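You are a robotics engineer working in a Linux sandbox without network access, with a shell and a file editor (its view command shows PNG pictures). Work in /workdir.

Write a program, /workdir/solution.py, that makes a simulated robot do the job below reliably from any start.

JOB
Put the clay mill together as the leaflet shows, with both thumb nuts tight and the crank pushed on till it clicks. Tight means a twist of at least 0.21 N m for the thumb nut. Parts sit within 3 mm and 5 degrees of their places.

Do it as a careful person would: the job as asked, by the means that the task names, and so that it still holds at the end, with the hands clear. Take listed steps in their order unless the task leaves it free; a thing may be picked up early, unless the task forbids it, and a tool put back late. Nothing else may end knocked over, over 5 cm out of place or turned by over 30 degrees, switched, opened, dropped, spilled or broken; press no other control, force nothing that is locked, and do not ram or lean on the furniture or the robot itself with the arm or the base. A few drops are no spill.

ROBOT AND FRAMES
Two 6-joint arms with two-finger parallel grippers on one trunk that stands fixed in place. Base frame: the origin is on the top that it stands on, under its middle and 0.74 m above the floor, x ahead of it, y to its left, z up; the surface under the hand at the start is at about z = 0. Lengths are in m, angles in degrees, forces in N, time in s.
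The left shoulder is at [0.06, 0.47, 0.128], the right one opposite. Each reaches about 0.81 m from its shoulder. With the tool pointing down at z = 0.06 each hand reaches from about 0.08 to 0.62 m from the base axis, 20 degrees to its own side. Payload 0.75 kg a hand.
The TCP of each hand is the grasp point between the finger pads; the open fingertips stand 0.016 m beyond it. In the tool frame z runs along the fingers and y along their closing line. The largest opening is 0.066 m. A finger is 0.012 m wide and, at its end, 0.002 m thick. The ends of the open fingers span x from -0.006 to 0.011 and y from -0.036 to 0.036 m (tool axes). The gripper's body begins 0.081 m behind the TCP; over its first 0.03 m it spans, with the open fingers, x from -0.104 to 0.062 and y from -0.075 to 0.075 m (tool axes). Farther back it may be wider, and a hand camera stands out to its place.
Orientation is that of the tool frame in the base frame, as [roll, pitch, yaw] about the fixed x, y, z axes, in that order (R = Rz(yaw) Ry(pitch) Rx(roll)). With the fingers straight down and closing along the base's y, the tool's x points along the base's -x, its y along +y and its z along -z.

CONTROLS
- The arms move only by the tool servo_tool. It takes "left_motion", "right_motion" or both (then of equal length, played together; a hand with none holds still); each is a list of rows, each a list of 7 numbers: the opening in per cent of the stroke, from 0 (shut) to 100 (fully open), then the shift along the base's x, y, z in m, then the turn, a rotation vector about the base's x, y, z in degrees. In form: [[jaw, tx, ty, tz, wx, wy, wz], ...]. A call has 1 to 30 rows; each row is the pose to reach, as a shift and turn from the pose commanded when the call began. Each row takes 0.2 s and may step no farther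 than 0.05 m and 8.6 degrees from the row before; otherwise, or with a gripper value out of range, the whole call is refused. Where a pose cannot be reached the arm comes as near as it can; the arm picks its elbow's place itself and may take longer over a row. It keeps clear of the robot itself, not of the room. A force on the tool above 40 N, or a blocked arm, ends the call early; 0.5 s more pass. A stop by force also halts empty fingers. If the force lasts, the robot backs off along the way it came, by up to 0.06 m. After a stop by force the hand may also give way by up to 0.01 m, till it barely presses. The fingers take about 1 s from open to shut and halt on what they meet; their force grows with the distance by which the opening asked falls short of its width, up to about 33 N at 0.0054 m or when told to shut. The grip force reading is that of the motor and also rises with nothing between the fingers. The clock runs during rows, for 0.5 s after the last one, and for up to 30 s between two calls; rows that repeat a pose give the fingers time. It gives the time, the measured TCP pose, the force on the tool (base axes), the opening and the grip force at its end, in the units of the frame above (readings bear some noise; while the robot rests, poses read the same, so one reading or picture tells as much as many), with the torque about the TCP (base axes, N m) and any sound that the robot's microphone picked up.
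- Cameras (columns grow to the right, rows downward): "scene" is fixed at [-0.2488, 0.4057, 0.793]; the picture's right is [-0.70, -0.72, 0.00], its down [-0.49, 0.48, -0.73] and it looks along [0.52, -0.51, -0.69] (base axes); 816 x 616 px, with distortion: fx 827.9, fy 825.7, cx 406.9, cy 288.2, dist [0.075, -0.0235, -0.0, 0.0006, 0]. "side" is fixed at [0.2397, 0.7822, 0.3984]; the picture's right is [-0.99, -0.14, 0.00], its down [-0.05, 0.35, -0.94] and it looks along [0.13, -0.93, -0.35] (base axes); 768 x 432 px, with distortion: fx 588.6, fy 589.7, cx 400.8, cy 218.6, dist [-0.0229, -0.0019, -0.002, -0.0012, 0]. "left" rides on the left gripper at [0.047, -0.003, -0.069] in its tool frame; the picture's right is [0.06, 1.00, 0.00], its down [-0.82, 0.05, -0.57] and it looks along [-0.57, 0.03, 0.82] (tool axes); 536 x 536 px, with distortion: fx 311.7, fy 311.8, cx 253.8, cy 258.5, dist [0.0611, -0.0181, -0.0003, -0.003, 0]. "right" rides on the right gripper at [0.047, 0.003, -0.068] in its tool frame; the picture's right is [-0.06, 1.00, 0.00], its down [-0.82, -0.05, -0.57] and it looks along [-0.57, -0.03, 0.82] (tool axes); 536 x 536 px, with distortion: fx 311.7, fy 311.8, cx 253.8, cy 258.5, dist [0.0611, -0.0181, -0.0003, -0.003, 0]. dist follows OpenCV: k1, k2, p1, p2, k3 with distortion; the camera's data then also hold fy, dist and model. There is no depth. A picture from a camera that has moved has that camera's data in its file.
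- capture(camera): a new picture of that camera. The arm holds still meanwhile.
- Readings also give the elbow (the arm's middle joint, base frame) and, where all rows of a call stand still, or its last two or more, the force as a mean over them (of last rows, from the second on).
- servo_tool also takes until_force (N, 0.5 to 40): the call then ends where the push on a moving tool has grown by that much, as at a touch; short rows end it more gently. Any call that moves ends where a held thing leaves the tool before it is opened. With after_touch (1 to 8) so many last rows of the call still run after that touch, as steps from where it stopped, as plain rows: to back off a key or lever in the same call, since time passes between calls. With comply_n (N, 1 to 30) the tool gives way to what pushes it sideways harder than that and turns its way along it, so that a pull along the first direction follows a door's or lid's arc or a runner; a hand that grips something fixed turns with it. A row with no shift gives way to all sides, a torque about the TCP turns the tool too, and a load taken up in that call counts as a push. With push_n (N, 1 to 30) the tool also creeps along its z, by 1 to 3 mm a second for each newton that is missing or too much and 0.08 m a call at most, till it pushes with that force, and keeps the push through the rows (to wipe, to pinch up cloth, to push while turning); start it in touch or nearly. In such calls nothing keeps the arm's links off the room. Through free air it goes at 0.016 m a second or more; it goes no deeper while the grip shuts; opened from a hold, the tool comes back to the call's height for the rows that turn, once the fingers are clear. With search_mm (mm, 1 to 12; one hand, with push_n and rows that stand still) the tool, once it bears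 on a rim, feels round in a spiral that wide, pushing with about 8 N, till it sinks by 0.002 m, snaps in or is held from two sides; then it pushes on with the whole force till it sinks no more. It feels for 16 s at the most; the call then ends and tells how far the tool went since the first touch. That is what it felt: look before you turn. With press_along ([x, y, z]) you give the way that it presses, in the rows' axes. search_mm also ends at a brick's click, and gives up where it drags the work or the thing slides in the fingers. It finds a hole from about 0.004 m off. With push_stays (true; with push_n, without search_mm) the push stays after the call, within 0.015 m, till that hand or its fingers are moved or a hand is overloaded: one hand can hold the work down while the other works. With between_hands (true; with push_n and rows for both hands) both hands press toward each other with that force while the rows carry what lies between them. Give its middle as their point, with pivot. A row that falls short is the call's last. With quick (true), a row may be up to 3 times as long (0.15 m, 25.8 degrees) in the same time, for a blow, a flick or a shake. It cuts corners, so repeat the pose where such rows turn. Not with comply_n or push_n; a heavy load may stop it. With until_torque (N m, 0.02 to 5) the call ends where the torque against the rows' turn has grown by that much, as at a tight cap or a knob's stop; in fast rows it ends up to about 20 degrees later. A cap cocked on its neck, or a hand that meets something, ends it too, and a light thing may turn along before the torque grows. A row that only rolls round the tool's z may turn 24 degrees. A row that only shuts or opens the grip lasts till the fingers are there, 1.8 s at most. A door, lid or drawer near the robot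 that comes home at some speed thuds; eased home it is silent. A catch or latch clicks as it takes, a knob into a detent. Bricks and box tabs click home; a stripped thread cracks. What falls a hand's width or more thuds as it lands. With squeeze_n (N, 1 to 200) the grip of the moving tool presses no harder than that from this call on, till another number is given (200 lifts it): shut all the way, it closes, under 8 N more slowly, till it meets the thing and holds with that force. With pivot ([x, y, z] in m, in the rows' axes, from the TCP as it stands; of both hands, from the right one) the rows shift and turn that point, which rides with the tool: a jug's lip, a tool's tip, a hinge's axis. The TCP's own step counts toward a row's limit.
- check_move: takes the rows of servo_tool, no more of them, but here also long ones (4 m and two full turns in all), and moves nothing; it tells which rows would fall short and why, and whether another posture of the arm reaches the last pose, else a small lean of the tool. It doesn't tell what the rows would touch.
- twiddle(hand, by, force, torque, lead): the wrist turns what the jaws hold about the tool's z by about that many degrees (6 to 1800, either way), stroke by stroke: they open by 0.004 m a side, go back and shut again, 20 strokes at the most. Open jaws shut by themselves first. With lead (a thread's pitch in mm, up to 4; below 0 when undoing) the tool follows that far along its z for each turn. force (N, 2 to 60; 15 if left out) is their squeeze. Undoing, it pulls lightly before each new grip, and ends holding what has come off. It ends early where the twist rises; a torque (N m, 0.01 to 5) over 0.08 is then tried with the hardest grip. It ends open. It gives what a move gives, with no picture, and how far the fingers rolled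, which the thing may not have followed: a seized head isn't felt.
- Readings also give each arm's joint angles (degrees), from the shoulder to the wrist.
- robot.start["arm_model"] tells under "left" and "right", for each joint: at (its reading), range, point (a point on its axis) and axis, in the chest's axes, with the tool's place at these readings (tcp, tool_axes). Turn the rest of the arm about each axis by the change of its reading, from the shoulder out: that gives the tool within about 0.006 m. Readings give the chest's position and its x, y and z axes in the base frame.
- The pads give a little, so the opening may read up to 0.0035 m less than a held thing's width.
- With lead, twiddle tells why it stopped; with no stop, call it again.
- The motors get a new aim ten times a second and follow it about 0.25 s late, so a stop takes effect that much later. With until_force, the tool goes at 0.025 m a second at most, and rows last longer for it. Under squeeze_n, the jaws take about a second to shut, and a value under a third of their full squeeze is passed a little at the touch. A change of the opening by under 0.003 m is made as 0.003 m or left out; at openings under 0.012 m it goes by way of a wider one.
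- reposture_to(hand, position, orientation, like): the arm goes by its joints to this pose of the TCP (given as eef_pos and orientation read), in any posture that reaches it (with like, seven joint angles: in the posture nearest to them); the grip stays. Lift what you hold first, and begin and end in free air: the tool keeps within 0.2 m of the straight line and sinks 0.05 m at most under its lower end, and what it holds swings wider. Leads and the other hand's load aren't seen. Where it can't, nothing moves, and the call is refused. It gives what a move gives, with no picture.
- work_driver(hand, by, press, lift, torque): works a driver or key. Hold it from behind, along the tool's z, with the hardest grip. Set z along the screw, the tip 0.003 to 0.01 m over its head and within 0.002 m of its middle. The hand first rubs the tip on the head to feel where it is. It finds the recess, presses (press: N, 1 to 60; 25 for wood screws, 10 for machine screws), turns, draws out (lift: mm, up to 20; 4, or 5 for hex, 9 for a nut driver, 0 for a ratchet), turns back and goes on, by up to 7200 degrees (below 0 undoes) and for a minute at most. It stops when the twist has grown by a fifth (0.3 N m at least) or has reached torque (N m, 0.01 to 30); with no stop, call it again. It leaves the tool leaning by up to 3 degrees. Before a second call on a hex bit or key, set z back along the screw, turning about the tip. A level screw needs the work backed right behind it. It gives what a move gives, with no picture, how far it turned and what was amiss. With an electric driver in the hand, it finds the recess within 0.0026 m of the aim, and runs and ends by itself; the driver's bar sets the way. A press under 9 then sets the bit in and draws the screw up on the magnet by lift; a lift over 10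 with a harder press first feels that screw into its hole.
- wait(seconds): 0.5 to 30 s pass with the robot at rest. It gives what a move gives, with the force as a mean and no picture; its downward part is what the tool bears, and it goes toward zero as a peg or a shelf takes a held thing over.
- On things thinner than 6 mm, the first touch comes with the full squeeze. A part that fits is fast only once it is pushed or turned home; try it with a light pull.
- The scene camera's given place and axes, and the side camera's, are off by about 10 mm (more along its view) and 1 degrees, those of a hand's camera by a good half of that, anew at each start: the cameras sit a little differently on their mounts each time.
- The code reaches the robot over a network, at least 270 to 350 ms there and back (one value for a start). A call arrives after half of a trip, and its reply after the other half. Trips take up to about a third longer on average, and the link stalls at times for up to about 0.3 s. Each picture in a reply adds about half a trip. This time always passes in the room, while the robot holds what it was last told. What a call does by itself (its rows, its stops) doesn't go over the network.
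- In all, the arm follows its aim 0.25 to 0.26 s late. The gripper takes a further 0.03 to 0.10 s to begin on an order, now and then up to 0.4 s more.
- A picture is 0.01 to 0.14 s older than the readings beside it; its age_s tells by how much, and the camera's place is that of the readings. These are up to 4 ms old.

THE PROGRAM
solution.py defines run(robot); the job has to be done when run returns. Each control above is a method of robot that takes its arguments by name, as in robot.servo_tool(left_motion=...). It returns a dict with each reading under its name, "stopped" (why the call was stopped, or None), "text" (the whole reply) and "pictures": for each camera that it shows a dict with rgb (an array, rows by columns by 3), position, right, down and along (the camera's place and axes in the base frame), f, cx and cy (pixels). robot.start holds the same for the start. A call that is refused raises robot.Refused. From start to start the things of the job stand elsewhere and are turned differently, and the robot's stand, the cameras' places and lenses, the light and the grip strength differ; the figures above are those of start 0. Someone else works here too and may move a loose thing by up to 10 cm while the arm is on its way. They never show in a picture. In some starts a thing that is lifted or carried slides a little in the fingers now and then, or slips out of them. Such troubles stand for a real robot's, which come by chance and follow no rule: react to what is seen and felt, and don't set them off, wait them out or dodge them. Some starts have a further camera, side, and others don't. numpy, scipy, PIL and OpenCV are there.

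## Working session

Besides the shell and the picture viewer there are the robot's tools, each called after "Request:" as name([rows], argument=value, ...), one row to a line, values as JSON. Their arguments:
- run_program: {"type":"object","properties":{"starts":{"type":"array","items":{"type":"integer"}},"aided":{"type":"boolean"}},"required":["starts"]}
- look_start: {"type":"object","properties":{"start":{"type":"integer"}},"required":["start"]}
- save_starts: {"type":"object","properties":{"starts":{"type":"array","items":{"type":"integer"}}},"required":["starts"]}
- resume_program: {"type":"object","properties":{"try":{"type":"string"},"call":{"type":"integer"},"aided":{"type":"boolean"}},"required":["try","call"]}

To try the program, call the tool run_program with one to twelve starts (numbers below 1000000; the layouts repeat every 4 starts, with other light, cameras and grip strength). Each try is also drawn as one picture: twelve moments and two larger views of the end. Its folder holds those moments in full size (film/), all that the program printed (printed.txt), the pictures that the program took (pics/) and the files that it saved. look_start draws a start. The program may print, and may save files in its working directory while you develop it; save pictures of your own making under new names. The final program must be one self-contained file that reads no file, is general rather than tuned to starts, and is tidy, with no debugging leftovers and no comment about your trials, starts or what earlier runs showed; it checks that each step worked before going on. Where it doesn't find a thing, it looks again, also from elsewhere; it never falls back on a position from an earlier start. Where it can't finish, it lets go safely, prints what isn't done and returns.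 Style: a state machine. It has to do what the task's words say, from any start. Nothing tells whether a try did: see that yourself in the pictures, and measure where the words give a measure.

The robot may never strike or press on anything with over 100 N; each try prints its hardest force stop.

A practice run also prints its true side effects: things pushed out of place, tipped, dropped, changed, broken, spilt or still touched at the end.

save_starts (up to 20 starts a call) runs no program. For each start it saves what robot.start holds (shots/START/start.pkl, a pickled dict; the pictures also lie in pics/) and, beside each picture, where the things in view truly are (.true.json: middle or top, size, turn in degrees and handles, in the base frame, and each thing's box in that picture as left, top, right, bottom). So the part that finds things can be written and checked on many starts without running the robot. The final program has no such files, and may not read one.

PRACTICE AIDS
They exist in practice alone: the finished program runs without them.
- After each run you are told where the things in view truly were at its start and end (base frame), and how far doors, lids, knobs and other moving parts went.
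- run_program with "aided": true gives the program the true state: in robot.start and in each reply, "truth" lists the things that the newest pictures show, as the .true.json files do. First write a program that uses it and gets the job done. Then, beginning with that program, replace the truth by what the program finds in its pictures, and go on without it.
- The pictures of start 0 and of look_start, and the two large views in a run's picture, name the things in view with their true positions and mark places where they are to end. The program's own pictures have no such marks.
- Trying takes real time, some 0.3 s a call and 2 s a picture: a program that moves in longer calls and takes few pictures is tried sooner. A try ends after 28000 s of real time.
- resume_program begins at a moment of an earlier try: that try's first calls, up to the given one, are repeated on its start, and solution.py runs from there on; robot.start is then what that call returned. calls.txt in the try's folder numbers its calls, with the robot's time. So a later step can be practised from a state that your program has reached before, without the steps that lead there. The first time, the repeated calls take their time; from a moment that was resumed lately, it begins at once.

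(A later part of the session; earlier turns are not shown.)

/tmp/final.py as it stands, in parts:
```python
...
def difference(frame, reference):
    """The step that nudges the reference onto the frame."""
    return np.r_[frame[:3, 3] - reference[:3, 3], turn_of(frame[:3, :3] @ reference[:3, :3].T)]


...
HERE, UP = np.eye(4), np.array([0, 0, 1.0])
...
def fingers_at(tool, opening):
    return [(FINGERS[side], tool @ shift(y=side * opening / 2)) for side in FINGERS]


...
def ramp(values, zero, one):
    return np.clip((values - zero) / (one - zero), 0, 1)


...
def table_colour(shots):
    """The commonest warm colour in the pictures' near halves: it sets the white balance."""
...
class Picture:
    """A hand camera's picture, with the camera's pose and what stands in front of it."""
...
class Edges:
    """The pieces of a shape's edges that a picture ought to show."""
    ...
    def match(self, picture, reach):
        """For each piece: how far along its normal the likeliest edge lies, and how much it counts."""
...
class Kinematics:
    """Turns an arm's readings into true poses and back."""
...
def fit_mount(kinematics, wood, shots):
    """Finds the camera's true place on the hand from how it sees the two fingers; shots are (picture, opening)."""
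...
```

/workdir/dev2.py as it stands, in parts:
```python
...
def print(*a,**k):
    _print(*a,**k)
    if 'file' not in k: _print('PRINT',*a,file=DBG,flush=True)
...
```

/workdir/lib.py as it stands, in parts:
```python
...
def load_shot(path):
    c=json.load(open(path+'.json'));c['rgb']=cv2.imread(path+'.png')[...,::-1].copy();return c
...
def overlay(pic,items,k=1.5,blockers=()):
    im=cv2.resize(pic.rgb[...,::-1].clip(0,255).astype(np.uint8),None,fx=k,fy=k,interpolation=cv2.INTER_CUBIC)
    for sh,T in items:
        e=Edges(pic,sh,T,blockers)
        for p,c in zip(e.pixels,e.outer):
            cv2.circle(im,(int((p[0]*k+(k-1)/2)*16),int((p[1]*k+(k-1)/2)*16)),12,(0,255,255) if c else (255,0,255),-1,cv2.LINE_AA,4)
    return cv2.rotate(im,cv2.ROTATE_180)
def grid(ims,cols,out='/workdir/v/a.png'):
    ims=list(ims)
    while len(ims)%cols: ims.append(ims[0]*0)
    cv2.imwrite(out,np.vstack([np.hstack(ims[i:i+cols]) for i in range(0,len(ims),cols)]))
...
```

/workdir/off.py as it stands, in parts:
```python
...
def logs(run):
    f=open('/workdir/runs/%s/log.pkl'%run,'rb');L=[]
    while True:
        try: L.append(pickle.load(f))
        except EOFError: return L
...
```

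Request:
run_program(starts=[309], aided=false)

```text
start 309: the program ran to its end; ended at 1073 s after 435 calls; force stops 0; side effects: none; picture: runs/029_start309/film.png
truly, at the start (base frame, m): brass bearing middle [0.15, 0.116, 0.011], turned -64.0 degrees; middle bearing middle [0.221, 0.222, 0.019], turned -113.0 degrees; top bearing middle [0.286, 0.373, 0.016], turned -80.0 degrees; bridge bar middle [0.412, 0.182, 0.006], turned -65.0 degrees; brass bearing middle [0.279, 0.148, 0.011], turned -116.0 degrees; middle bearing middle [0.296, 0.226, 0.019], turned -101.0 degrees; top bearing middle [0.226, 0.311, 0.016], turned -86.0 degrees; bridge bar middle [0.379, 0.242, 0.006], turned -78.0 degrees; drive roller middle [0.199, -0.317, 0.026], turned -14.0 degrees; top roller middle [0.281, -0.327, 0.026], turned 166.0 degrees; feed guide middle [0.447, -0.34, 0.009], turned -85.0 degrees; thumb nut middle [0.345, 0.298, 0.007], turned -67.0 degrees; thumb nut middle [0.432, 0.317, 0.007], turned -96.0 degrees; crank middle [0.436, -0.129, 0.01], turned -12.0 degrees; pegged heart middle [0.284, 0.501, 0.016], turned -92.0 degrees; pegged star middle [0.343, 0.501, 0.016], turned -97.0 degrees
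truly, at the end (base frame, m): brass bearing middle [0.17, 0.088, 0.011], turned -28.0 degrees; middle bearing middle [0.221, 0.222, 0.019], turned -113.0 degrees; top bearing middle [0.286, 0.373, 0.016], turned -80.0 degrees; bridge bar middle [0.412, 0.182, 0.006], turned -65.0 degrees; brass bearing middle [0.279, -0.096, 0.064], turned -90.0 degrees; middle bearing middle [0.296, 0.226, 0.019], turned -101.0 degrees; top bearing middle [0.226, 0.311, 0.016], turned -86.0 degrees; bridge bar middle [0.379, 0.242, 0.006], turned -78.0 degrees; drive roller middle [0.199, -0.317, 0.026], turned -14.0 degrees; top roller middle [0.281, -0.327, 0.026], turned 166.0 degrees; feed guide middle [0.447, -0.34, 0.009], turned -85.0 degrees; thumb nut middle [0.345, 0.298, 0.007], turned -67.0 degrees; thumb nut middle [0.432, 0.317, 0.007], turned -96.0 degrees; crank middle [0.436, -0.129, 0.01], turned -12.0 degrees; pegged heart middle [0.284, 0.501, 0.016], turned -92.0 degrees; pegged bear middle [0.23, 0.501, 0.016], turned -84.0 degrees
Setback at brass bearing (right), in GRASP: it doesn't lie where it was seen
Setback at brass bearing (right), in VERIFY: it isn't in its seat
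Not done: brass bearing (right)
calls 435 time 1072.9 cpu 132
```

```bash
cd /workdir && cut -c1-230 runs/029_start309/debug.txt
```

```text
CALIBRATE n=0 t=0 brass bearing (right) right
  stock 80s [264.32 -14.64] -2.11 missing [] drive ro [ 176. -321.   26.] -16 1.09; feed gui [ 426. -342.    9.] 2 0.96; crank [ 415. -139.   10.] -14 0.86; top bear [220. 309.  16.] 2 0.97; top bear [280. 367.  16.] 8 0.95; thumb
CHOOSE n=68 t=152 brass bearing (right) left
  chose 2.9s left [139. 116.  11.] ease 13.68 lean 0.0 yaw -155 w 27 spot [(array([140.,  20.]), array([0., 0., 1.]))]
APPROACH n=69 t=152 brass bearing (right) left
  again 097_left GRASP [138.88 113.25  11.  ] 24.31 score 0.77
GRASP n=74 t=196 brass bearing (right) left
  there 100_left [138.45 113.04  11.  ] 24.48 support 0.73
  hold 110_left 0.63 0.92 open 26.6 [-0.2   0.22 -1.98 -0.39  0.08  0.06]
SET_DOWN n=85 t=223 brass bearing (right) left
  hold 119_left 0.63 0.91 open 26.6 [-0.23  0.23 -1.94 -0.34 -0.02  0.18]
  feed to -1.0 -> 1.17 n 101 [-0.77 -2.29  1.17 -0.69 -0.    0.6 ] F [-1.   4.6  3.8]
CHOOSE n=105 t=278 brass bearing (right) left
  chose 0.3s right [139.  19.  11.] ease 34.64 lean 0.0 yaw 61 w 27 spot []
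APPROACH n=110 t=288 brass bearing (right) right
  again 146_right GRASP [128.54  13.22  11.  ] -119.03 score 0.42
GRASP n=116 t=302 brass bearing (right) right
PRINT Setback at brass bearing (right), in GRASP: it doesn't lie where it was seen
RECOVER n=118 t=305 brass bearing (right) right
SURVEY n=121 t=312 brass bearing (right) right
   !!check right hand would fall short: row 5, 6 (row 5: joint 6 at its end (1 is at the shoulder); short by 0.013 m and 103.0 degrees; another posture of the arm reaches the last pose)
   !!check left hand would fall short: row 6, 7, 8 (row 6: joint 6 at its end (1 is at the shoulder); short by 0.011 m and 101.0 degrees; another posture of the arm reaches the last pose)
   !!check left hand would fall short: row 6, 7, 8 (row 6: joint 6 at its end (1 is at the shoulder); short by 0.003 m and 96.0 degrees; another posture of the arm reaches the last pose)
   !!check left hand would fall short: row 6, 7, 8 (row 6: joint 6 at its end (1 is at the shoulder); short by 0.002 m and 104.0 degrees; another posture of the arm reaches the last pose)
   !!check left hand would fall short: row 6, 7, 8 (row 6: joint 6 at its end (1 is at the shoulder); short by 0.003 m and 94.0 degrees; another posture of the arm reaches the last pose)
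   !!check left hand would fall short: row 6, 7 (row 6: joint 6 at its end (1 is at the shoulder); short by 0.004 m and 103.0 degrees; another posture of the arm reaches the last pose)
   !!check left hand would fall short: row 6, 7 (row 6: joint 6 at its end (1 is at the shoulder); short by 0.004 m and 93.0 degrees; another posture of the arm reaches the last pose)
  examine 8s 284_left brass be [158.  87.  11.] 60 0.85 -> brass be [158.  86.  11.] 59 0.64
CHOOSE n=243 t=550 brass bearing (right) left
   !!check right hand would fall short: row 5, 6, 7, 8, 9 (row 5: joint 6 at its end (1 is at the shoulder); short by 0.02 m and 52.0 degrees; another posture of the arm reaches the last pose)
  chose 2.3s left [267. 145.  11.] ease 12.49 lean 0.0 yaw 61 w 35.8 spot [(array([140.,  20.]), array([0., 0., 1.]))]
APPROACH n=249 t=570 brass bearing (right) left
  again 294_left GRASP [267.55 143.58  11.  ] 151.66 score 0.69
GRASP n=253 t=578 brass bearing (right) left
  there 298_left [267.72 143.3   11.  ] 151.57 support 0.65
  hold 306_left 0.71 0.91 open 35.3 [-0.57  0.25 -1.15 -0.23 -2.78  0.05]
SET_DOWN n=264 t=605 brass bearing (right) left
  hold 314_left 0.71 0.91 open 35.3 [-0.52  0.26 -1.29 -0.4  -2.77  0.05]
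  feed to -1.0 -> 1.12 n 278 [-0.61 -1.45  1.12 -0.36  0.05  0.11] F [-0.1  0.2  3.7]
CHOOSE n=282 t=655 brass bearing (right) left
   !!check right hand would fall short: row 5, 6, 7, 8 (row 5: joint 6 at its end (1 is at the shoulder); short by 0.018 m and 53.0 degrees; another posture of the arm reaches the last pose)
  chose 0.8s right [139.  19.  11.] ease 28.53 lean 0.0 yaw 60 w 27 spot []
APPROACH n=288 t=666 brass bearing (right) right
  again 338_right CHOOSE [127.69  13.02  11.  ] -119.75 score 0.43
CHOOSE n=294 t=681 brass bearing (right) right
  chose 1.2s right [128.  13.  11.] ease 30.75 lean 0.0 yaw -120 w 27 spot []
APPROACH n=295 t=681 brass bearing (right) right
  again 351_right CHOOSE [145.18  17.55  11.  ] -119.66 score 0.79
CHOOSE n=306 t=708 brass bearing (right) right
  chose 0.0s right [145.  18.  11.] ease 29.54 lean 0.0 yaw -120 w 27 spot []
APPROACH n=307 t=708 brass bearing (right) right
  again 355_right GRASP [144.65  18.52  11.  ] -119.6 score 0.85
GRASP n=310 t=713 brass bearing (right) right
  there 358_right [144.74  18.07  11.  ] -119.6 support 0.91
  hold 369_right 0.3 0.94 open 26.8 [-0.31  0.48 -1.92 -0.14 -0.34  2.06]
CARRY n=323 t=748 brass bearing (right) right
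  hold 378_right 0.28 0.92 open 26.6 [-0.2   0.27 -1.92 -0.17 -0.27  2.73]
  sight 0.07 0.38 frame [0. 0. 0. 0. 0. 0.] off [  0.02  -1.22 133.62  -0.1   -0.12  -1.28]
INSERT n=332 t=774 brass bearing (right) right
  hold 380_right 0.29 0.93 open 26.6 [-0.09  0.26 -2.28  0.03 -0.48  2.95]
  sight 0.08 0.25 frame [0. 0. 0. 0. 0. 0.] off [ -0.47  -1.42 103.98   0.26  -0.03  -0.45]
  lined [0. 0. 0.] [-0.29  0.86 99.2   0.52 -0.13  0.06] [-0.3  0.5 -0.5]
  feed to 87.9 -> 89.08 n 342 [-2.18  3.29 89.08  0.91 -0.15  0.06] F [0.7 1.5 6.2]
   !![343 servo_tool] ["stopped in row 4 (right hand): the force on the tool changed by as much as was asked; the commanded pose now lies on the row's line, as far along as the tool got"]
  feed to 13.3 -> 88.36 n 347 [-3.11  4.86 88.36  1.72 -0.52  0.18] F [2.  3.4 8.8]
  hold 398_right 0.22 0.93 open 26.6 [ 0.44  0.79 -7.14  0.67 -5.1   1.85]
  sight 0.09 0.29 frame [0. 0. 0. 0. 0. 0.] off [ -3.73   3.38 106.81   0.53  -4.84   1.23]
  lined [0. 0. 0.] [-3.14  1.55 96.13 -0.07  0.41  0.38] [-5.8 -3.5  0.9]
  feed to 87.9 -> 87.0 n 360 [-3.62  1.87 87.   -0.23  1.08  1.67] F [-3.9  2.3  3.3]
   !![361 servo_tool] ["stopped in row 4 (right hand): the force on the tool changed by as much as was asked; the commanded pose now lies on the row's line, as far along as the tool got"]
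  feed to 12.3 -> 80.06 n 366 [-5.52  3.17 80.06  0.16  1.08  1.53] F [ 4.1  2.4 10.6]
  hold 418_right 0.14 0.91 open 26.6 [ 0.56 -0.89 -6.72  0.48 -3.56  1.13]
  sight 0.06 0.31 frame [0. 0. 0. 0. 0. 0.] off [-6.07 -0.05 96.88 -0.54  2.91  2.46]
  lined [1.98 1.98 0.  ] [ 1.73  1.66 97.64  0.18 -0.02  0.26] [1.5 3.2 0.1]
  feed to 87.9 -> 85.2 n 376 [-3.93  1.37 85.2   0.67 -0.03  0.52] F [-5.3 -5.6 -1.2]
   !![377 servo_tool] ["stopped in row 5 (right hand): the force on the tool changed by as much as was asked; the commanded pose now lies on the row's line, as far along as the tool got"]
  feed to 12.3 -> 79.77 n 381 [-6.46  3.94 79.77  1.14 -0.28 -0.1 ] F [-1.6 -1.3 10.8]
  hold 434_right 0.13 0.92 open 26.6 [-0.97 -0.26 -2.74  0.77 -3.77  0.37]
  sight 0.06 0.32 frame [0. 0. 0. 0. 0. 0.] off [-2.89  4.54 93.48  0.07 -0.06  1.32]
  lined [-1.98 -1.98  0.  ] [-3.13 -1.83 96.75  0.05  0.1   0.01] [ 3.   4.9 -0.8]
  feed to 87.9 -> 86.5 n 391 [-0.09  0.56 86.5   0.65 -0.31 -0.12] F [-1.4 -2.8  0.3]
   !![392 servo_tool] ["stopped in row 7 (right hand): the force on the tool changed by as much as was asked; the commanded pose now lies on the row's line, as far along as the tool got"]
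  feed to 8.3 -> 5.46 n 408 [-5.02  0.82  5.46  1.07 -0.29  0.41] F [-6.  -6.3  0.6]
RELEASE n=408 t=1016 brass bearing (right) right
VERIFY n=412 t=1026 brass bearing (right) right
  sight 0.17 0.49 frame [0. 0. 0. 0. 0. 0.]
  seat 465_right [ 0.47  0.27  2.51 -0.27  0.34 -0.16] 0.37 0.64
  sight 0.21 0.8 frame [0. 0. 0. 0. 0. 0.]
  seat 473_right [-0.89  0.34  0.03 -0.21 -0.24 -0.48] 0.26 0.69
  sight 0.15 0.35 frame [0. 0. 0. 0. 0. 0.]
  seat 481_right [0. 0. 0. 0. 0. 0.] 0.0 0.0
PRINT Setback at brass bearing (right), in VERIFY: it isn't in its seat
FINISH n=428 t=1054 brass bearing (right) right
PRINT Not done: brass bearing (right)
PRINT calls 435 time 1072.9 cpu 132
```

```bash
cd /workdir && cat lib.py | head -70; cat cal1.py | head -60; ls runs/029_start309/pics | grep png | sort -n | head -30 | tr '\n' ' '
```

```text
import glob,json,pickle,time,sys,os
for f in sorted(glob.glob('/workdir/src/[a-h]_*.py')): exec(compile(open(f).read(),f,'exec'))
np.set_printoptions(precision=2,suppress=True,linewidth=200)
def load_shot(path):
    c=json.load(open(path+'.json'));c['rgb']=cv2.imread(path+'.png')[...,::-1].copy();return c
def load_run(run):
    L=pickle.load(open(run+'/log.pkl','rb'));st=dict(L[0][2]);st['pictures']={s:load_shot(run+'/pics/000_'+s) for s in ('left','right')}
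    out=[];last=st
    for name,kw,d,fn in L[1:]:
        if 'left_eef_pos' in d: last=d
        if fn: s=fn[4:];out.append((s,load_shot(run+'/pics/'+fn),last[s+'_gripper_width']*1000,fn,last))
    return st,out
def overlay(pic,items,k=1.5,blockers=()):
    im=cv2.resize(pic.rgb[...,::-1].clip(0,255).astype(np.uint8),None,fx=k,fy=k,interpolation=cv2.INTER_CUBIC)
    for sh,T in items:
        e=Edges(pic,sh,T,blockers)
        for p,c in zip(e.pixels,e.outer):
            cv2.circle(im,(int((p[0]*k+(k-1)/2)*16),int((p[1]*k+(k-1)/2)*16)),12,(0,255,255) if c else (255,0,255),-1,cv2.LINE_AA,4)
    return cv2.rotate(im,cv2.ROTATE_180)
def grid(ims,cols,out='/workdir/v/a.png'):
    ims=list(ims)
    while len(ims)%cols: ims.append(ims[0]*0)
    cv2.imwrite(out,np.vstack([np.hstack(ims[i:i+cols]) for i in range(0,len(ims),cols)]))
SH={'brass bearing':bearing_shape('brass',22,False,True),'middle bearing':bearing_shape('white',38,True,True),'top bearing':bearing_shape('orange',32,True,False),'bridge bar':bar_shape(),'thumb nut':nut_shape(),'drive roller':roller_shape('steel',True),'top roller':roller_shape('white',False),'feed guide':guide_shape(),'crank':crank_shape()}
def true_pose(t):
    n=t['name'];c=np.array(t['centre'])*1000;y=t['yaw']
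    if 'roller' in n or n=='crank':
        if n=='top roller': y=wrapped(y,180)
        R=spin(z=y)
    else: R=spin(z=y+90)
    return shift(*c)@R@shift(*-SH[n].middle)
def truths(run):
    L=pickle.load(open(run+'/log.pkl','rb'));out=[]
    for l in L:
        for t in l[2].get('truth',[]):
            if t['name'] in SH and not any(n==t['name'] and length(T[:2,3]-true_pose(t)[:2,3])<5 for n,T in out): out.append((t['name'],true_pose(t)))
    return out
def pictures008(run):
    E,M,F,wood,told=pickle.load(open('/workdir/t1.pkl','rb'))[run];st,shots=load_run(run);K={s:Kinematics(st,s) for s in ('left','right')}
    for i,s in enumerate(K): K[s].errors=E[i];K[s].mount=M[i]
    for x in shots:
        s=x[0];T=K[s].true(camera_of(x[1])@inverse(told[s]));p=Picture(x[1],wood[s],T@K[s].mount,fingers_at(T,x[2]));p.name=x[3];p.frame=F
        yield p
def wrapped(a,p=360.): return (a+p/2)%p-p/2
from pm import *
import pickle,xlib
np.set_printoptions(precision=2,suppress=True,linewidth=200)
Q,CT,objs=pickle.load(open('m6.pkl','rb'))
st=pickle.load(open('shots/1/start.pkl','rb'))
def tool(d,s): return pose(np.array(d[s+'_eef_pos'])*1000,Rotation.from_euler('xyz',d[s+'_orientation'],degrees=True).as_matrix())
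def campose(c): return pose(np.array(c['position'])*1000,Rotation.from_matrix(np.array([c['right'],c['down'],c['along']]).T).as_matrix())
def chain(s,q):
    T=shift(60,470 if s=='left' else -470,128);out=[]
    for k,(pre,ax) in enumerate([((0,0,0),2),((0,0,0),1),((59.4,0,300),1),((0,0,300),2),((0,0,0),1),((0,0,0),2)]):
        T=T@shift(*pre);out.append((T[:3,3],T[:3,ax]));T=T@spin(*(np.eye(3)[ax]*q[k]))
    return T@shift(z=199.7),out
for s in ('left','right'):
    M=inverse(tool(st,s))@campose(st['pictures'][s]);print(M)
    ns=[n for n in CT if s in n];data=[]
    for n in ns:
        T=Pic('runs/004_start1/pics/'+n).T@inverse(M);q=xlib.ik(s,T[:3,3]/1000,T[:3,:3]);F,ax=chain(s,q)
        pts=[(ax[1][0]+ax[2][0])/2,(ax[2][0]+ax[3][0])/2,ax[3][0]+60*T[:3,2]];ms=[0.8,0.7,0.8]
        tq=[sum(m*np.cross(p-ax[j][0],[0,0,-9.8])@ax[j][1]/1000 for p,m in list(zip(pts,ms))[max(0,min(2,j-1)):]) for j in range(6)]
        data.append((q,np.array(tq),T))
    for flex in (0,1):
        def res(x):
            r=[]
            for n,(q,tq,T) in zip(ns,data):
                C=shift(*x[18:21])@chain(s,q+x[:6]+flex*x[12:18]*tq)[0]@inverse(chain(s,q)[0])@T@M@nudged(np.eye(4),x[6:12])
                r+=list(difference(CT[n],C)*[1,1,1,4,4,4])
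            return np.r_[r,x[:6]/3,x[6:9]/5,x[9:12]/0.6,x[12:18]/0.5,x[18:21]/[5,5,1]]
        x=least_squares(res,np.zeros(21)).x
        print(s,flex,x);print(res(x)[:-21].reshape(-1,6)/[1,1,1,4,4,4])
000_left.png 000_right.png 000_scene.png 000_side.png 010_right.png 014_right.png 017_right.png 020_right.png 022_right.png 025_right.png 029_right.png 033_right.png 036_right.png 041_right.png 046_right.png 055_left.png 059_left.png 062_left.png 065_left.png 067_left.png 070_left.png 074_left.png 078_left.png 080_left.png 084_left.png 089_left.png 097_left.png 100_left.png 110_left.png 119_left.png 
```

```bash
cd /workdir && export OPENBLAS_NUM_THREADS=1 && ls runs | tr '\n' ' ' && cat > c1.py <<'E'
from off import *
def cal_data(run):
    L=logs(run);st=dict(L[0][2]);st['pictures']={s:load_shot('/workdir/runs/%s/pics/000_%s'%(run,s)) for s in ('left','right')}
    out={'left':[],'right':[]};last=st
    for name,kw,d,fn in L[1:]:
        if 'left_eef_pos' in d: last=d
        if fn:
            s=fn.split('_')[1]
            if len(out[s])<11: out[s].append((load_shot('/workdir/runs/%s/pics/%s'%(run,fn)),last[s+'_gripper_width']*1000,fn))
            if len(out['left'])==11: break
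    return st,out
def finger_support(wood,mount,shots):
    r=[]
    for shot,opening in shots:
        p=Picture(shot,wood,mount,())
        for shape,place in fingers_at(HERE,opening):
            e=Edges(p,shape,place,());e.outer[:]=True;o,w=e.match(p,3);r.append(np.mean(np.minimum(w/0.6,1)*ramp(np.abs(o),1.6,0.7)))
    return np.array(r)
if __name__=='__main__':
  ims=[]
  for run in sys.argv[1:]:
    st,D=cal_data(run)
    for s in ('right','left'):
        K=Kinematics(st,s);f=[(x[0],x[1]) for x in D[s][:2]];wood=table_colour([x[0] for x in f]);m=fit_mount(K,wood,f)
        print(run,s,difference(m,K.mount),finger_support(wood,m,f),[round(x[1],1) for x in f],wood)
        for shot,o in f: ims.append(overlay(Picture(shot,wood,m,()),fingers_at(HERE,o),1.4))
  grid(ims[:4],2)
E
python c1.py 029_start309
```

```text
002_start0 003_start0 004_start1 005_start2 006_start1 007_start1 008_start0 008_start11 008_start13 008_start2 008_start3 008_start4 008_start6 008_start9 009_start1 010_start1 011_start1 012_start1 012_start2 013_start3 014_start0 014_start1 014_start2 014_start3 015_start2 016_start0 017_start20 017_start21 017_start22 017_start23 017_start24 017_start25 017_start26 017_start27 020_start101 020_start104 020_start110 020_start111 020_start118 020_start124 020_start125 020_start128 020_start129 020_start134 020_start137 020_start20 021_start111 021_start125 021_start134 021_start20 021_start21 021_start26 021_start28 021_start29 021_start30 021_start31 021_start32 021_start33 022_start111 022_start134 022_start28 022_start34 022_start35 022_start36 022_start37 022_start38 022_start39 022_start40 022_start41 022_start42 023_start34 024_start34 025_start35 026_start200 026_start201 026_start202 026_start203 026_start204 026_start205 026_start206 026_start207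 026_start208 026_start209 026_start210 026_start211 027_start209 028_start300 028_start301 028_start302 028_start303 028_start304 028_start305 028_start306 028_start307 028_start308 028_start309 028_start310 028_start311 029_start309 029_start309 right [ 1.11  0.59 -5.27  0.43  0.14 -0.14] [0.01 0.62 0.02 0.6 ] [26.0, 65.9] [ 0.26 -0.25  4.85]
029_start309 left [-10.17   3.53  22.48  -0.52   0.15  -0.32] [0.66 0.99 0.66 0.97] [26.0, 65.9] [ 0.17 -0.17  5.  ]
```

View /workdir/v/a.png

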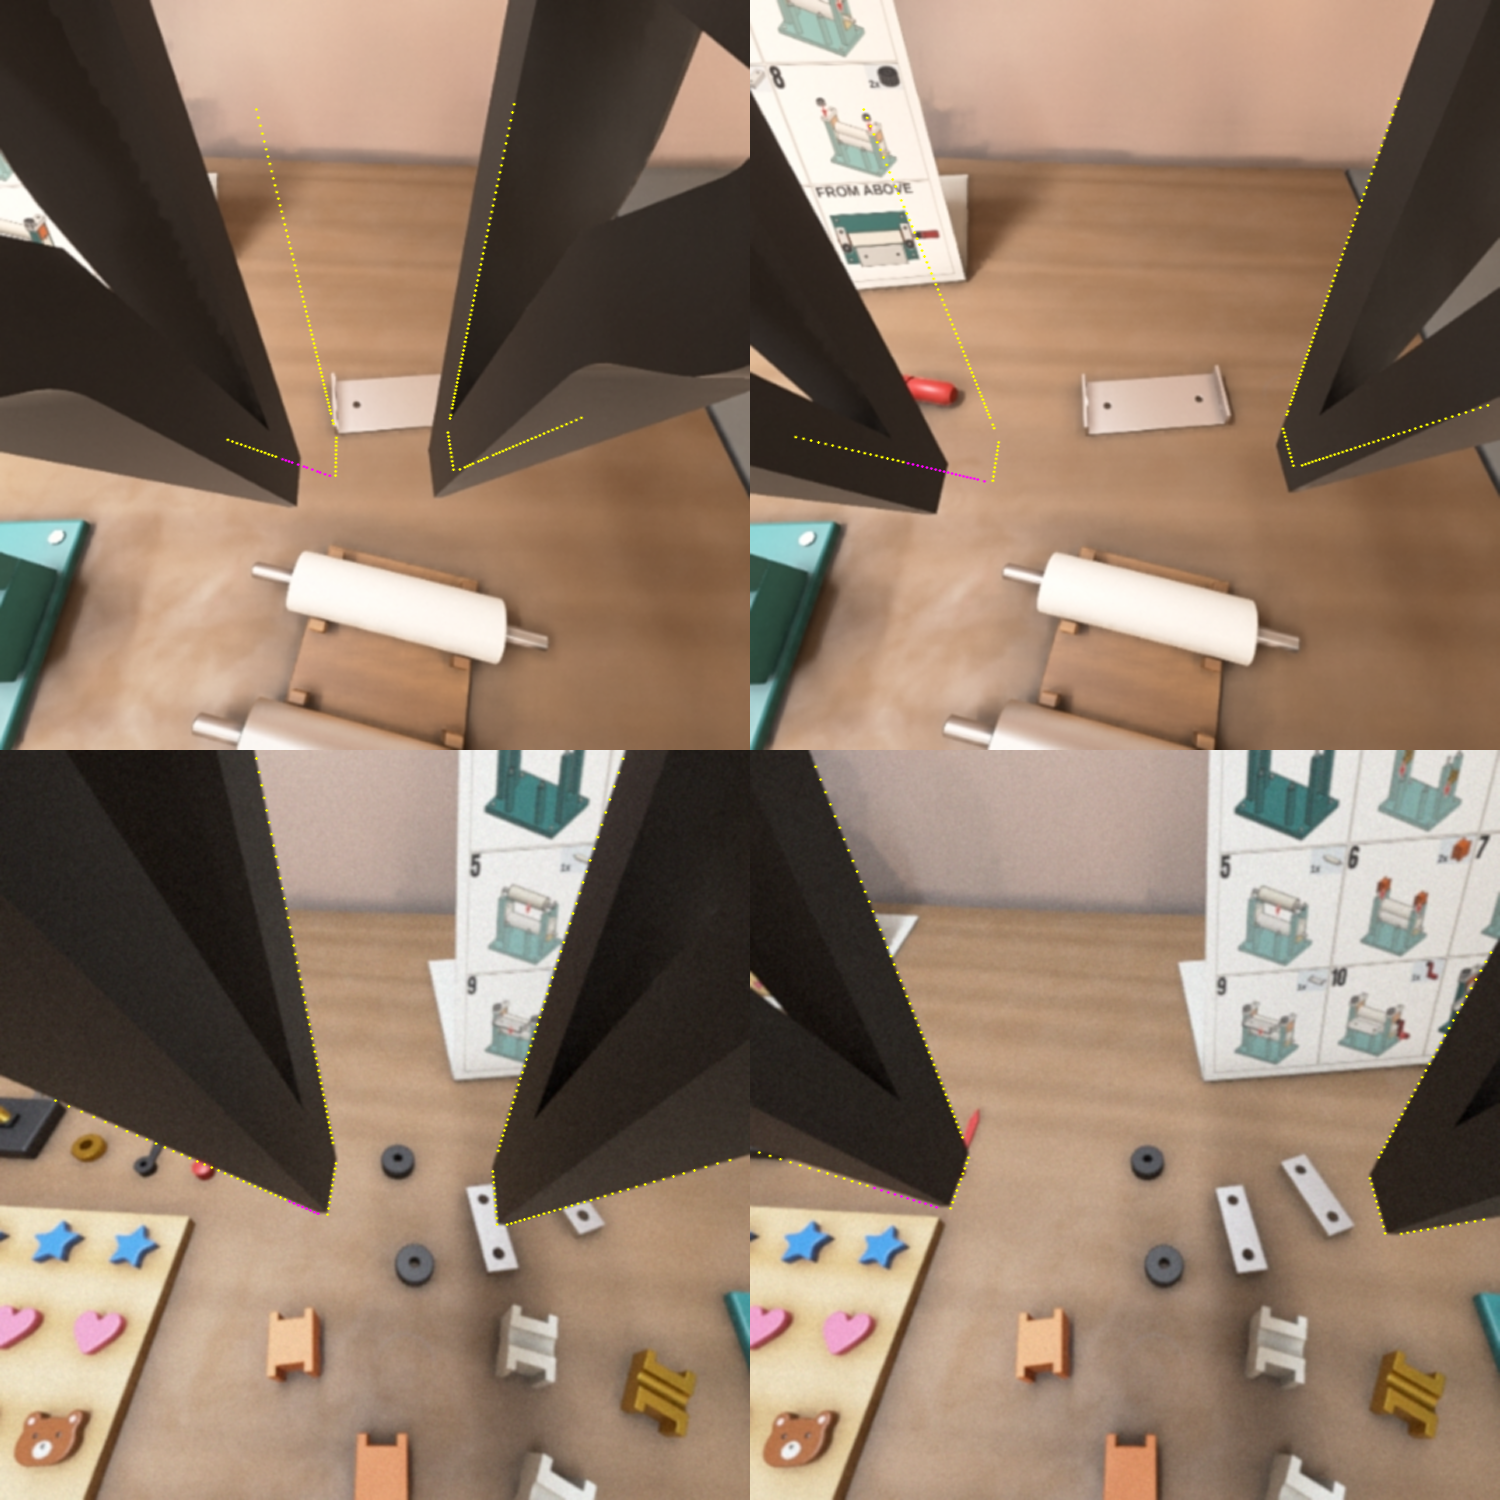

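```bash
cd /workdir && export OPENBLAS_NUM_THREADS=1 && cat > c2.py <<'E'
from c1 import *
seen={};R=[]
for run in sorted(os.listdir('runs')):
    k=run.split('_')[1]
    if run<'017' or k in seen or not os.path.exists('runs/%s/log.pkl'%run): continue
    try:
        st,D=cal_data(run)
        assert st.get('time',0)==0 and len(D['left'])==11 and len(D['right'])==11
    except Exception as e: continue
    seen[k]=1
    for s in ('right','left'):
        K=Kinematics(st,s);f=[(x[0],x[1]) for x in D[s][:2]];wood=table_colour([x[0] for x in f]);t=time.time();m=fit_mount(K,wood,f);t=time.time()-t
        d=difference(m,K.mount);sup=finger_support(wood,m,f)
        print(run,s,K.mount[:3,:3].T@d[:3],d[3:],m[:3,3],sup,round(t,2),flush=True);R.append((run,s,K.mount,m,wood,f,sup))
pickle.dump(R,open('/tmp/mounts.pkl','wb'))
E
python c2.py
```

```text
017_start20 right [-0.46  2.43 -0.34] [ 0.46 -0.13  0.02] [ 44.94   2.35 -69.93] [0.72 0.97 0.71 0.97] 0.1
017_start20 left [-1.58 -3.31 10.53] [0.1  0.44 0.14] [ 43.25  -4.14 -58.42] [0.69 1.   0.66 1.  ] 0.1
017_start21 right [2.69 1.9  0.72] [-0.29  0.12 -0.55] [ 44.63   5.35 -68.82] [0.75 0.99 0.69 0.9 ] 0.09
017_start21 left [2.6  4.09 0.31] [-0.09  0.08  0.1 ] [ 43.28  -0.14 -70.95] [0.74 1.   0.69 0.98] 0.09
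017_start22 right [ 4.09  3.06 -1.62] [ 0.09 -0.04 -0.25] [ 45.12   6.81 -71.71] [0.77 1.   0.7  0.99] 0.09
017_start22 left [-3.24  1.34 -3.29] [-0.14  0.03  0.1 ] [ 48.05  -6.31 -72.31] [0.72 0.98 0.69 0.98] 0.1
017_start23 right [ 0.33  1.37 -8.35] [ 0.1  -0.06  0.26] [ 50.6    2.88 -76.16] [0.78 0.99 0.68 1.  ] 0.09
017_start23 left [ 1.36 -1.01 -7.78] [ 0.12  0.14 -0.06] [ 52.49  -2.31 -74.73] [0.74 0.99 0.68 0.99] 0.09
017_start24 right [-5.02 -1.82 -8.44] [0.15 0.29 0.22] [ 53.94  -1.91 -74.19] [0.71 0.99 0.71 0.99] 0.09
017_start24 left [  0.55   5.84 -14.18] [ 0.38  0.26 -0.28] [ 50.27  -2.54 -83.1 ] [0.76 0.99 0.68 1.  ] 0.08
017_start25 right [ -0.71  -1.03 -10.67] [-0.54  0.23  0.15] [ 54.33   2.88 -76.84] [0.74 0.99 0.74 1.  ] 0.08
017_start25 left [-5.65  4.81  0.35] [0.38 0.2  0.11] [ 42.42  -7.99 -71.38] [0.72 1.   0.72 1.  ] 0.09
017_start26 right [2.73 2.48 6.6 ] [ 0.02 -0.12  0.01] [ 41.16   5.4  -64.46] [0.69 1.   0.69 1.  ] 0.09
017_start26 left [  3.67   5.03 -10.56] [-0.26 -0.09  0.23] [ 49.63   1.3  -80.27] [0.77 1.   0.71 1.  ] 0.08
017_start27 right [-4.38  4.4  -3.43] [0.47 0.23 0.24] [ 45.71  -1.75 -73.59] [0.74 0.99 0.72 0.92] 0.08
017_start27 left [  0.17  -0.26 -10.35] [ 0.15  0.09 -0.07] [ 52.96  -3.26 -77.25] [0.76 0.99 0.7  1.  ] 0.09
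020_start101 right [-1.38 -0.39 -9.58] [-0.47 -0.25  0.32] [ 52.71   1.74 -76.23] [0.75 0.99 0.71 0.99] 0.09
020_start101 left [2.08 4.95 3.92] [-0.3   0.24  0.21] [ 40.31  -0.2  -68.45] [0.74 1.   0.69 1.  ] 0.09
020_start104 right [-2.87 -3.32  8.52] [ 0.14 -0.19  0.42] [ 44.86   0.11 -59.66] [0.55 0.98 0.67 0.94] 0.09
020_start104 left [  6.55   2.96 -10.66] [-0.48  0.13  0.32] [ 50.79   3.81 -79.05] [0.78 0.92 0.7  0.89] 0.09
020_start110 right [ 5.34 -1.14  6.77] [0.23 0.03 0.22] [ 43.98   7.58 -62.42] [0.64 0.96 0.68 0.99] 0.1
020_start110 left [2.13 1.58 6.44] [0.17 0.31 0.23] [ 42.69  -1.11 -64.68] [0.73 0.98 0.75 1.  ] 0.09
020_start111 right [ 1.37 -2.83 -6.89] [0.27 0.45 0.32] [ 53.54   4.86 -72.74] [0.71 0.99 0.71 1.  ] 0.09
020_start111 left [4.19 0.96 5.6 ] [-0.16 -0.15  0.21] [ 43.32   2.1  -65.38] [0.73 0.99 0.7  1.  ] 0.09
020_start118 right [ 3.15  0.94 -0.85] [ 0.36  0.44 -0.01] [ 46.27   6.04 -69.67] [0.75 1.   0.69 0.99] 0.09
020_start118 left [1.21 1.99 2.67] [ 0.28 -0.27 -0.41] [ 43.74  -0.78 -67.89] [0.73 0.99 0.67 1.  ] 0.09
020_start124 right [-5.18 -5.73 15.04] [0.55 0.1  0.34] [ 43.08  -2.15 -52.85] [0.39 0.89 0.46 0.9 ] 0.09
020_start124 left [-5.3  -2.77 -3.05] [-0.04  0.22 -0.01] [ 50.19  -7.7  -69.94] [0.72 0.92 0.66 0.99] 0.09
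020_start125 right [  0.73   3.35 -10.76] [ 0.05  0.1  -0.35] [ 50.61   3.6  -79.25] [0.78 0.98 0.7  0.94] 0.09
020_start125 left [-2.16  4.25 -7.82] [ 0.19  0.01 -0.35] [ 48.02  -5.29 -77.77] [0.75 0.99 0.68 1.  ] 0.1
020_start128 right [6.17 3.18 2.23] [-0.11 -0.25 -0.04] [ 42.34   8.74 -68.44] [0.61 0.93 0.61 0.91] 0.1
020_start128 left [ -2.02  -1.3  -12.2 ] [-0.21 -0.36 -0.1 ] [ 54.64  -5.8  -78.5 ] [0.76 0.99 0.66 0.99] 0.09
020_start129 right [-2.99 -1.16  3.7 ] [0.1  0.08 0.13] [ 46.31  -0.4  -64.63] [0.71 0.97 0.73 0.96] 0.09
020_start129 left [ 2.31 -1.33 -4.5 ] [ 0.66  0.16 -0.09] [ 50.61  -0.51 -71.94] [0.73 0.99 0.69 1.  ] 0.09
020_start134 right [ 2.86  1.22 18.73] [ 0.33  0.03 -0.04] [ 34.92   5.   -53.71] [0.66 0.95 0.75 0.97] 0.09
020_start134 left [ 2.99  6.38 -9.15] [ 0.52 -0.05  0.51] [ 47.37  -0.08 -80.19] [0.78 1.   0.73 0.99] 0.09
020_start137 right [ 0.46 -0.62 -4.76] [0.03 0.2  0.  ] [ 50.17   3.46 -72.15] [0.73 0.96 0.71 0.87] 0.09
020_start137 left [-1.49  2.5   2.58] [-0.17  0.17 -0.  ] [ 42.91  -4.57 -68.28] [0.72 0.97 0.7  1.  ] 0.09
021_start28 right [ 8.46 -0.84 -3.62] [0.17 0.41 0.25] [ 49.65  11.64 -70.82] [0.71 1.   0.72 1.  ] 0.11
021_start28 left [-1.82  0.8  -0.27] [ 0.39 -0.08  0.18] [ 46.28  -3.87 -69.51] [0.73 1.   0.67 1.  ] 0.1
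021_start29 right [1.05 1.52 4.  ] [-0.04  0.44 -0.15] [ 43.61   3.39 -65.91] [0.73 0.96 0.71 0.98] 0.09
021_start29 left [-1.33  5.05 -0.72] [ 0.08  0.23 -0.45] [ 43.61  -4.1  -72.5 ] [0.73 1.   0.65 0.99] 0.09
021_start30 right [ 1.8  -3.35  3.39] [ 0.07 -0.07  0.09] [ 47.83   4.77 -64.03] [0.68 0.99 0.7  1.  ] 0.09
021_start30 left [ 0.45 -1.8   6.18] [0.27 0.56 0.3 ] [ 44.46  -2.41 -62.85] [0.71 0.98 0.74 0.99] 0.09
021_start31 right [-2.08 -0.74 16.13] [0.21 0.24 0.33] [ 38.89   0.45 -54.88] [0.67 0.99 0.76 1.  ] 0.08
021_start31 left [-2.47  0.84  3.94] [-0.18  0.14  0.08] [ 44.07  -4.51 -66.07] [0.72 0.95 0.69 1.  ] 0.08
021_start32 right [ -6.87  -0.79 -10.38] [ 0.78 -0.09 -0.46] [ 53.89  -3.71 -76.45] [0.73 0.82 0.67 0.99] 0.09
021_start32 left [-2.42  5.96 -7.74] [0.09 0.32 0.26] [ 46.4   -5.59 -78.49] [0.73 1.   0.68 1.  ] 0.09
021_start33 right [ -1.42  -0.37 -13.72] [0.47 0.32 0.12] [ 55.18   1.83 -79.53] [0.7  0.99 0.71 1.  ] 0.09
021_start33 left [ 1.73  0.72 -2.8 ] [-0.24  0.18  0.12] [ 47.85  -1.76 -71.64] [0.69 1.   0.67 0.99] 0.09
022_start34 right [ 0.89 -1.86 -5.11] [ 0.47  0.05 -0.24] [ 51.14   4.28 -71.63] [0.58 0.36 0.63 0.65] 0.09
022_start34 left [ 3.54 -5.81 -2.17] [-0.04  0.67 -0.02] [ 52.89   0.62 -67.15] [0.62 0.9  0.66 0.99] 0.08
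022_start35 right [ 3.28  2.45 -1.67] [-0.04 -0.3  -0.  ] [ 45.51   6.24 -71.01] [0.51 0.85 0.63 0.83] 0.08
022_start35 left [ 0.38 -0.26 -6.6 ] [-0.42  0.02  0.33] [ 50.39  -2.51 -74.06] [0.73 0.82 0.7  0.92] 0.08
022_start36 right [-1.48  2.21  4.82] [0.21 0.22 0.34] [ 42.63   0.98 -65.77] [0.73 0.99 0.73 0.99] 0.08
022_start36 left [-2.    1.44  4.89] [ 0.35 -0.06  0.03] [ 42.78  -4.86 -65.96] [0.72 1.   0.7  1.  ] 0.08
022_start37 right [10.75 -4.4  -2.41] [ 0.77  0.41 -0.44] [ 51.33  13.7  -67.86] [0.66 1.   0.73 0.99] 0.08
022_start37 left [ 2.79  7.09 -2.91] [-0.85 -0.18  0.15] [ 43.05   0.02 -75.38] [0.77 1.   0.68 1.  ] 0.08
022_start38 right [-2.78 -1.91  2.68] [0.05 0.55 0.5 ] [ 46.74  -0.16 -65.35] [0.71 0.99 0.72 0.99] 0.08
022_start38 left [-1.89  0.08 11.51] [-0.52  0.29 -0.03] [ 39.69  -4.36 -59.83] [0.68 1.   0.7  0.97] 0.08
022_start39 right [5.48 5.68 5.11] [-0.39 -0.02 -0.15] [ 39.27   7.92 -67.49] [0.69 1.   0.69 1.  ] 0.08
022_start39 left [ 2.8  -3.56 16.49] [0.01 0.48 0.42] [ 41.31   0.49 -53.69] [0.68 1.   0.68 0.98] 0.07
022_start40 right [-3.37 -7.24 -1.37] [ 0.13 -0.01  0.63] [ 54.01  -0.04 -65.61] [0.68 0.95 0.72 1.  ] 0.08
022_start40 left [ 4.22 -2.2  -7.38] [-0.11 -0.03  0.15] [ 52.97   1.46 -73.72] [0.75 0.98 0.71 1.  ] 0.08
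022_start41 right [ 2.08 -1.99 -0.59] [-0.58 -0.04 -0.28] [ 49.     5.   -67.86] [0.69 0.97 0.68 0.78] 0.08
022_start41 left [-5.15  2.56 12.8 ] [ 0.2  -0.22  0.18] [ 37.67  -7.02 -59.9 ] [0.69 0.99 0.77 1.  ] 0.08
022_start42 right [-1.43  4.03 -0.66] [0.09 0.01 0.06] [ 44.11   1.42 -71.58] [0.74 1.   0.67 0.99] 0.08
022_start42 left [-1.53 -2.   -3.22] [-0.38 -0.4  -0.21] [ 50.81  -4.01 -70.52] [0.72 0.99 0.66 0.99] 0.08
026_start200 right [0.75 1.07 2.79] [0.11 0.2  0.1 ] [ 44.38   3.72 -66.99] [0.7  0.99 0.7  1.  ] 0.08
026_start200 left [ 3.74 -4.35  8.88] [-0.26  0.07 -0.11] [ 45.66   1.44 -58.96] [0.72 0.97 0.61 0.99] 0.07
026_start201 right [-2.38  2.26 -6.62] [ 0.07 -0.39 -0.05] [ 48.9    0.72 -75.14] [0.76 0.99 0.71 1.  ] 0.08
026_start201 left [-6.48  2.36 -2.19] [-0.47  0.09  0.13] [ 45.42  -9.4  -71.97] [0.73 0.97 0.7  1.  ] 0.08
026_start202 right [ -2.72   2.13 -12.62] [-0.46  0.09  0.4 ] [ 52.5    0.35 -80.09] [0.76 0.89 0.7  1.  ] 0.08
026_start202 left [-0.57  0.41  4.95] [ 0.21  0.46 -0.4 ] [ 43.61  -3.37 -64.83] [0.71 1.   0.67 0.99] 0.08
026_start203 right [ 1.99  7.63 -5.66] [-0.14  0.1  -0.03] [ 44.14   4.65 -77.45] [0.79 1.   0.71 1.  ] 0.08
026_start203 left [-3.95  6.27  3.51] [-0.08 -0.09  0.18] [ 39.92  -6.98 -69.65] [0.72 0.97 0.71 0.99] 0.08
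026_start204 right [-2.47 -3.54 14.66] [ 0.32  0.27 -0.34] [ 41.53   0.16 -54.72] [0.68 0.93 0.74 1.  ] 0.07
026_start204 left [ -2.12  -4.1  -10.61] [-0.32 -0.1  -0.  ] [ 56.1   -5.89 -75.05] [0.71 0.99 0.64 0.97] 0.08
026_start205 right [-1.   -2.24 -0.45] [-0.17 -0.16  0.02] [ 49.47   1.79 -67.69] [0.69 0.95 0.7  0.99] 0.08
026_start205 left [-3.34  0.22  5.4 ] [-0.29 -0.46  0.19] [ 44.01  -6.23 -64.6 ] [0.71 0.99 0.65 0.96] 0.08
026_start206 right [ 4.05  7.21 11.3 ] [ 0.09  0.82 -0.38] [ 34.62   5.82 -63.44] [0.74 1.   0.71 0.87] 0.07
026_start206 left [ 6.17  2.33 -3.5 ] [-0.02  0.31 -0.33] [ 47.9    2.96 -72.95] [0.77 0.99 0.7  1.  ] 0.08
026_start207 right [-1.86  2.55  5.64] [ 0.24  0.27 -0.4 ] [ 41.96   0.41 -65.38] [0.73 0.99 0.73 0.92] 0.08
026_start207 left [-6.39  5.19 -4.1 ] [ 0.12  0.11 -0.  ] [ 44.76  -9.43 -75.09] [0.73 0.94 0.69 1.  ] 0.08
026_start208 right [-0.26  7.99 -0.92] [ 0.31  0.02 -0.05] [ 41.48   2.29 -73.27] [0.72 0.96 0.7  0.9 ] 0.09
026_start208 left [ 3.85 -1.77  6.24] [-0.4   0.29 -0.42] [ 44.48   1.27 -62.81] [0.72 0.96 0.64 1.  ] 0.08
026_start209 right [-1.24 -0.86  0.82] [-0.35  0.21 -0.4 ] [ 47.53   1.85 -67.54] [0.72 0.95 0.7  0.76] 0.08
026_start209 left [-1.64  3.48  3.77] [-0.02  0.01 -0.04] [ 42.02  -4.02 -67.86] [0.72 1.   0.69 1.  ] 0.08
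026_start210 right [ -2.27   2.18 -12.  ] [-0.27 -0.21  0.3 ] [ 52.68   1.27 -79.59] [0.76 0.99 0.7  0.99] 0.08
026_start210 left [4.33 0.07 6.52] [-0.06 -0.17  0.09] [ 43.67   2.42 -63.63] [0.72 0.97 0.68 1.  ] 0.08
026_start211 right [ -1.59   0.44 -12.45] [-0.2  -0.15  0.24] [ 53.43   1.56 -79.19] [0.78 0.99 0.71 1.  ] 0.08
026_start211 left [-0.78  6.1  -2.11] [-0.24 -0.09  0.34] [ 42.85  -3.59 -73.95] [0.74 1.   0.67 1.  ] 0.08
029_start309 right [ 0.52  2.1  -4.96] [ 0.43  0.14 -0.14] [ 47.92   3.25 -73.68] [0.01 0.62 0.02 0.6 ] 0.08
029_start309 left [ 2.92 -4.48 24.34] [-0.52  0.15 -0.32] [ 36.56   0.23 -46.37] [0.66 0.99 0.66 0.97] 0.07
```

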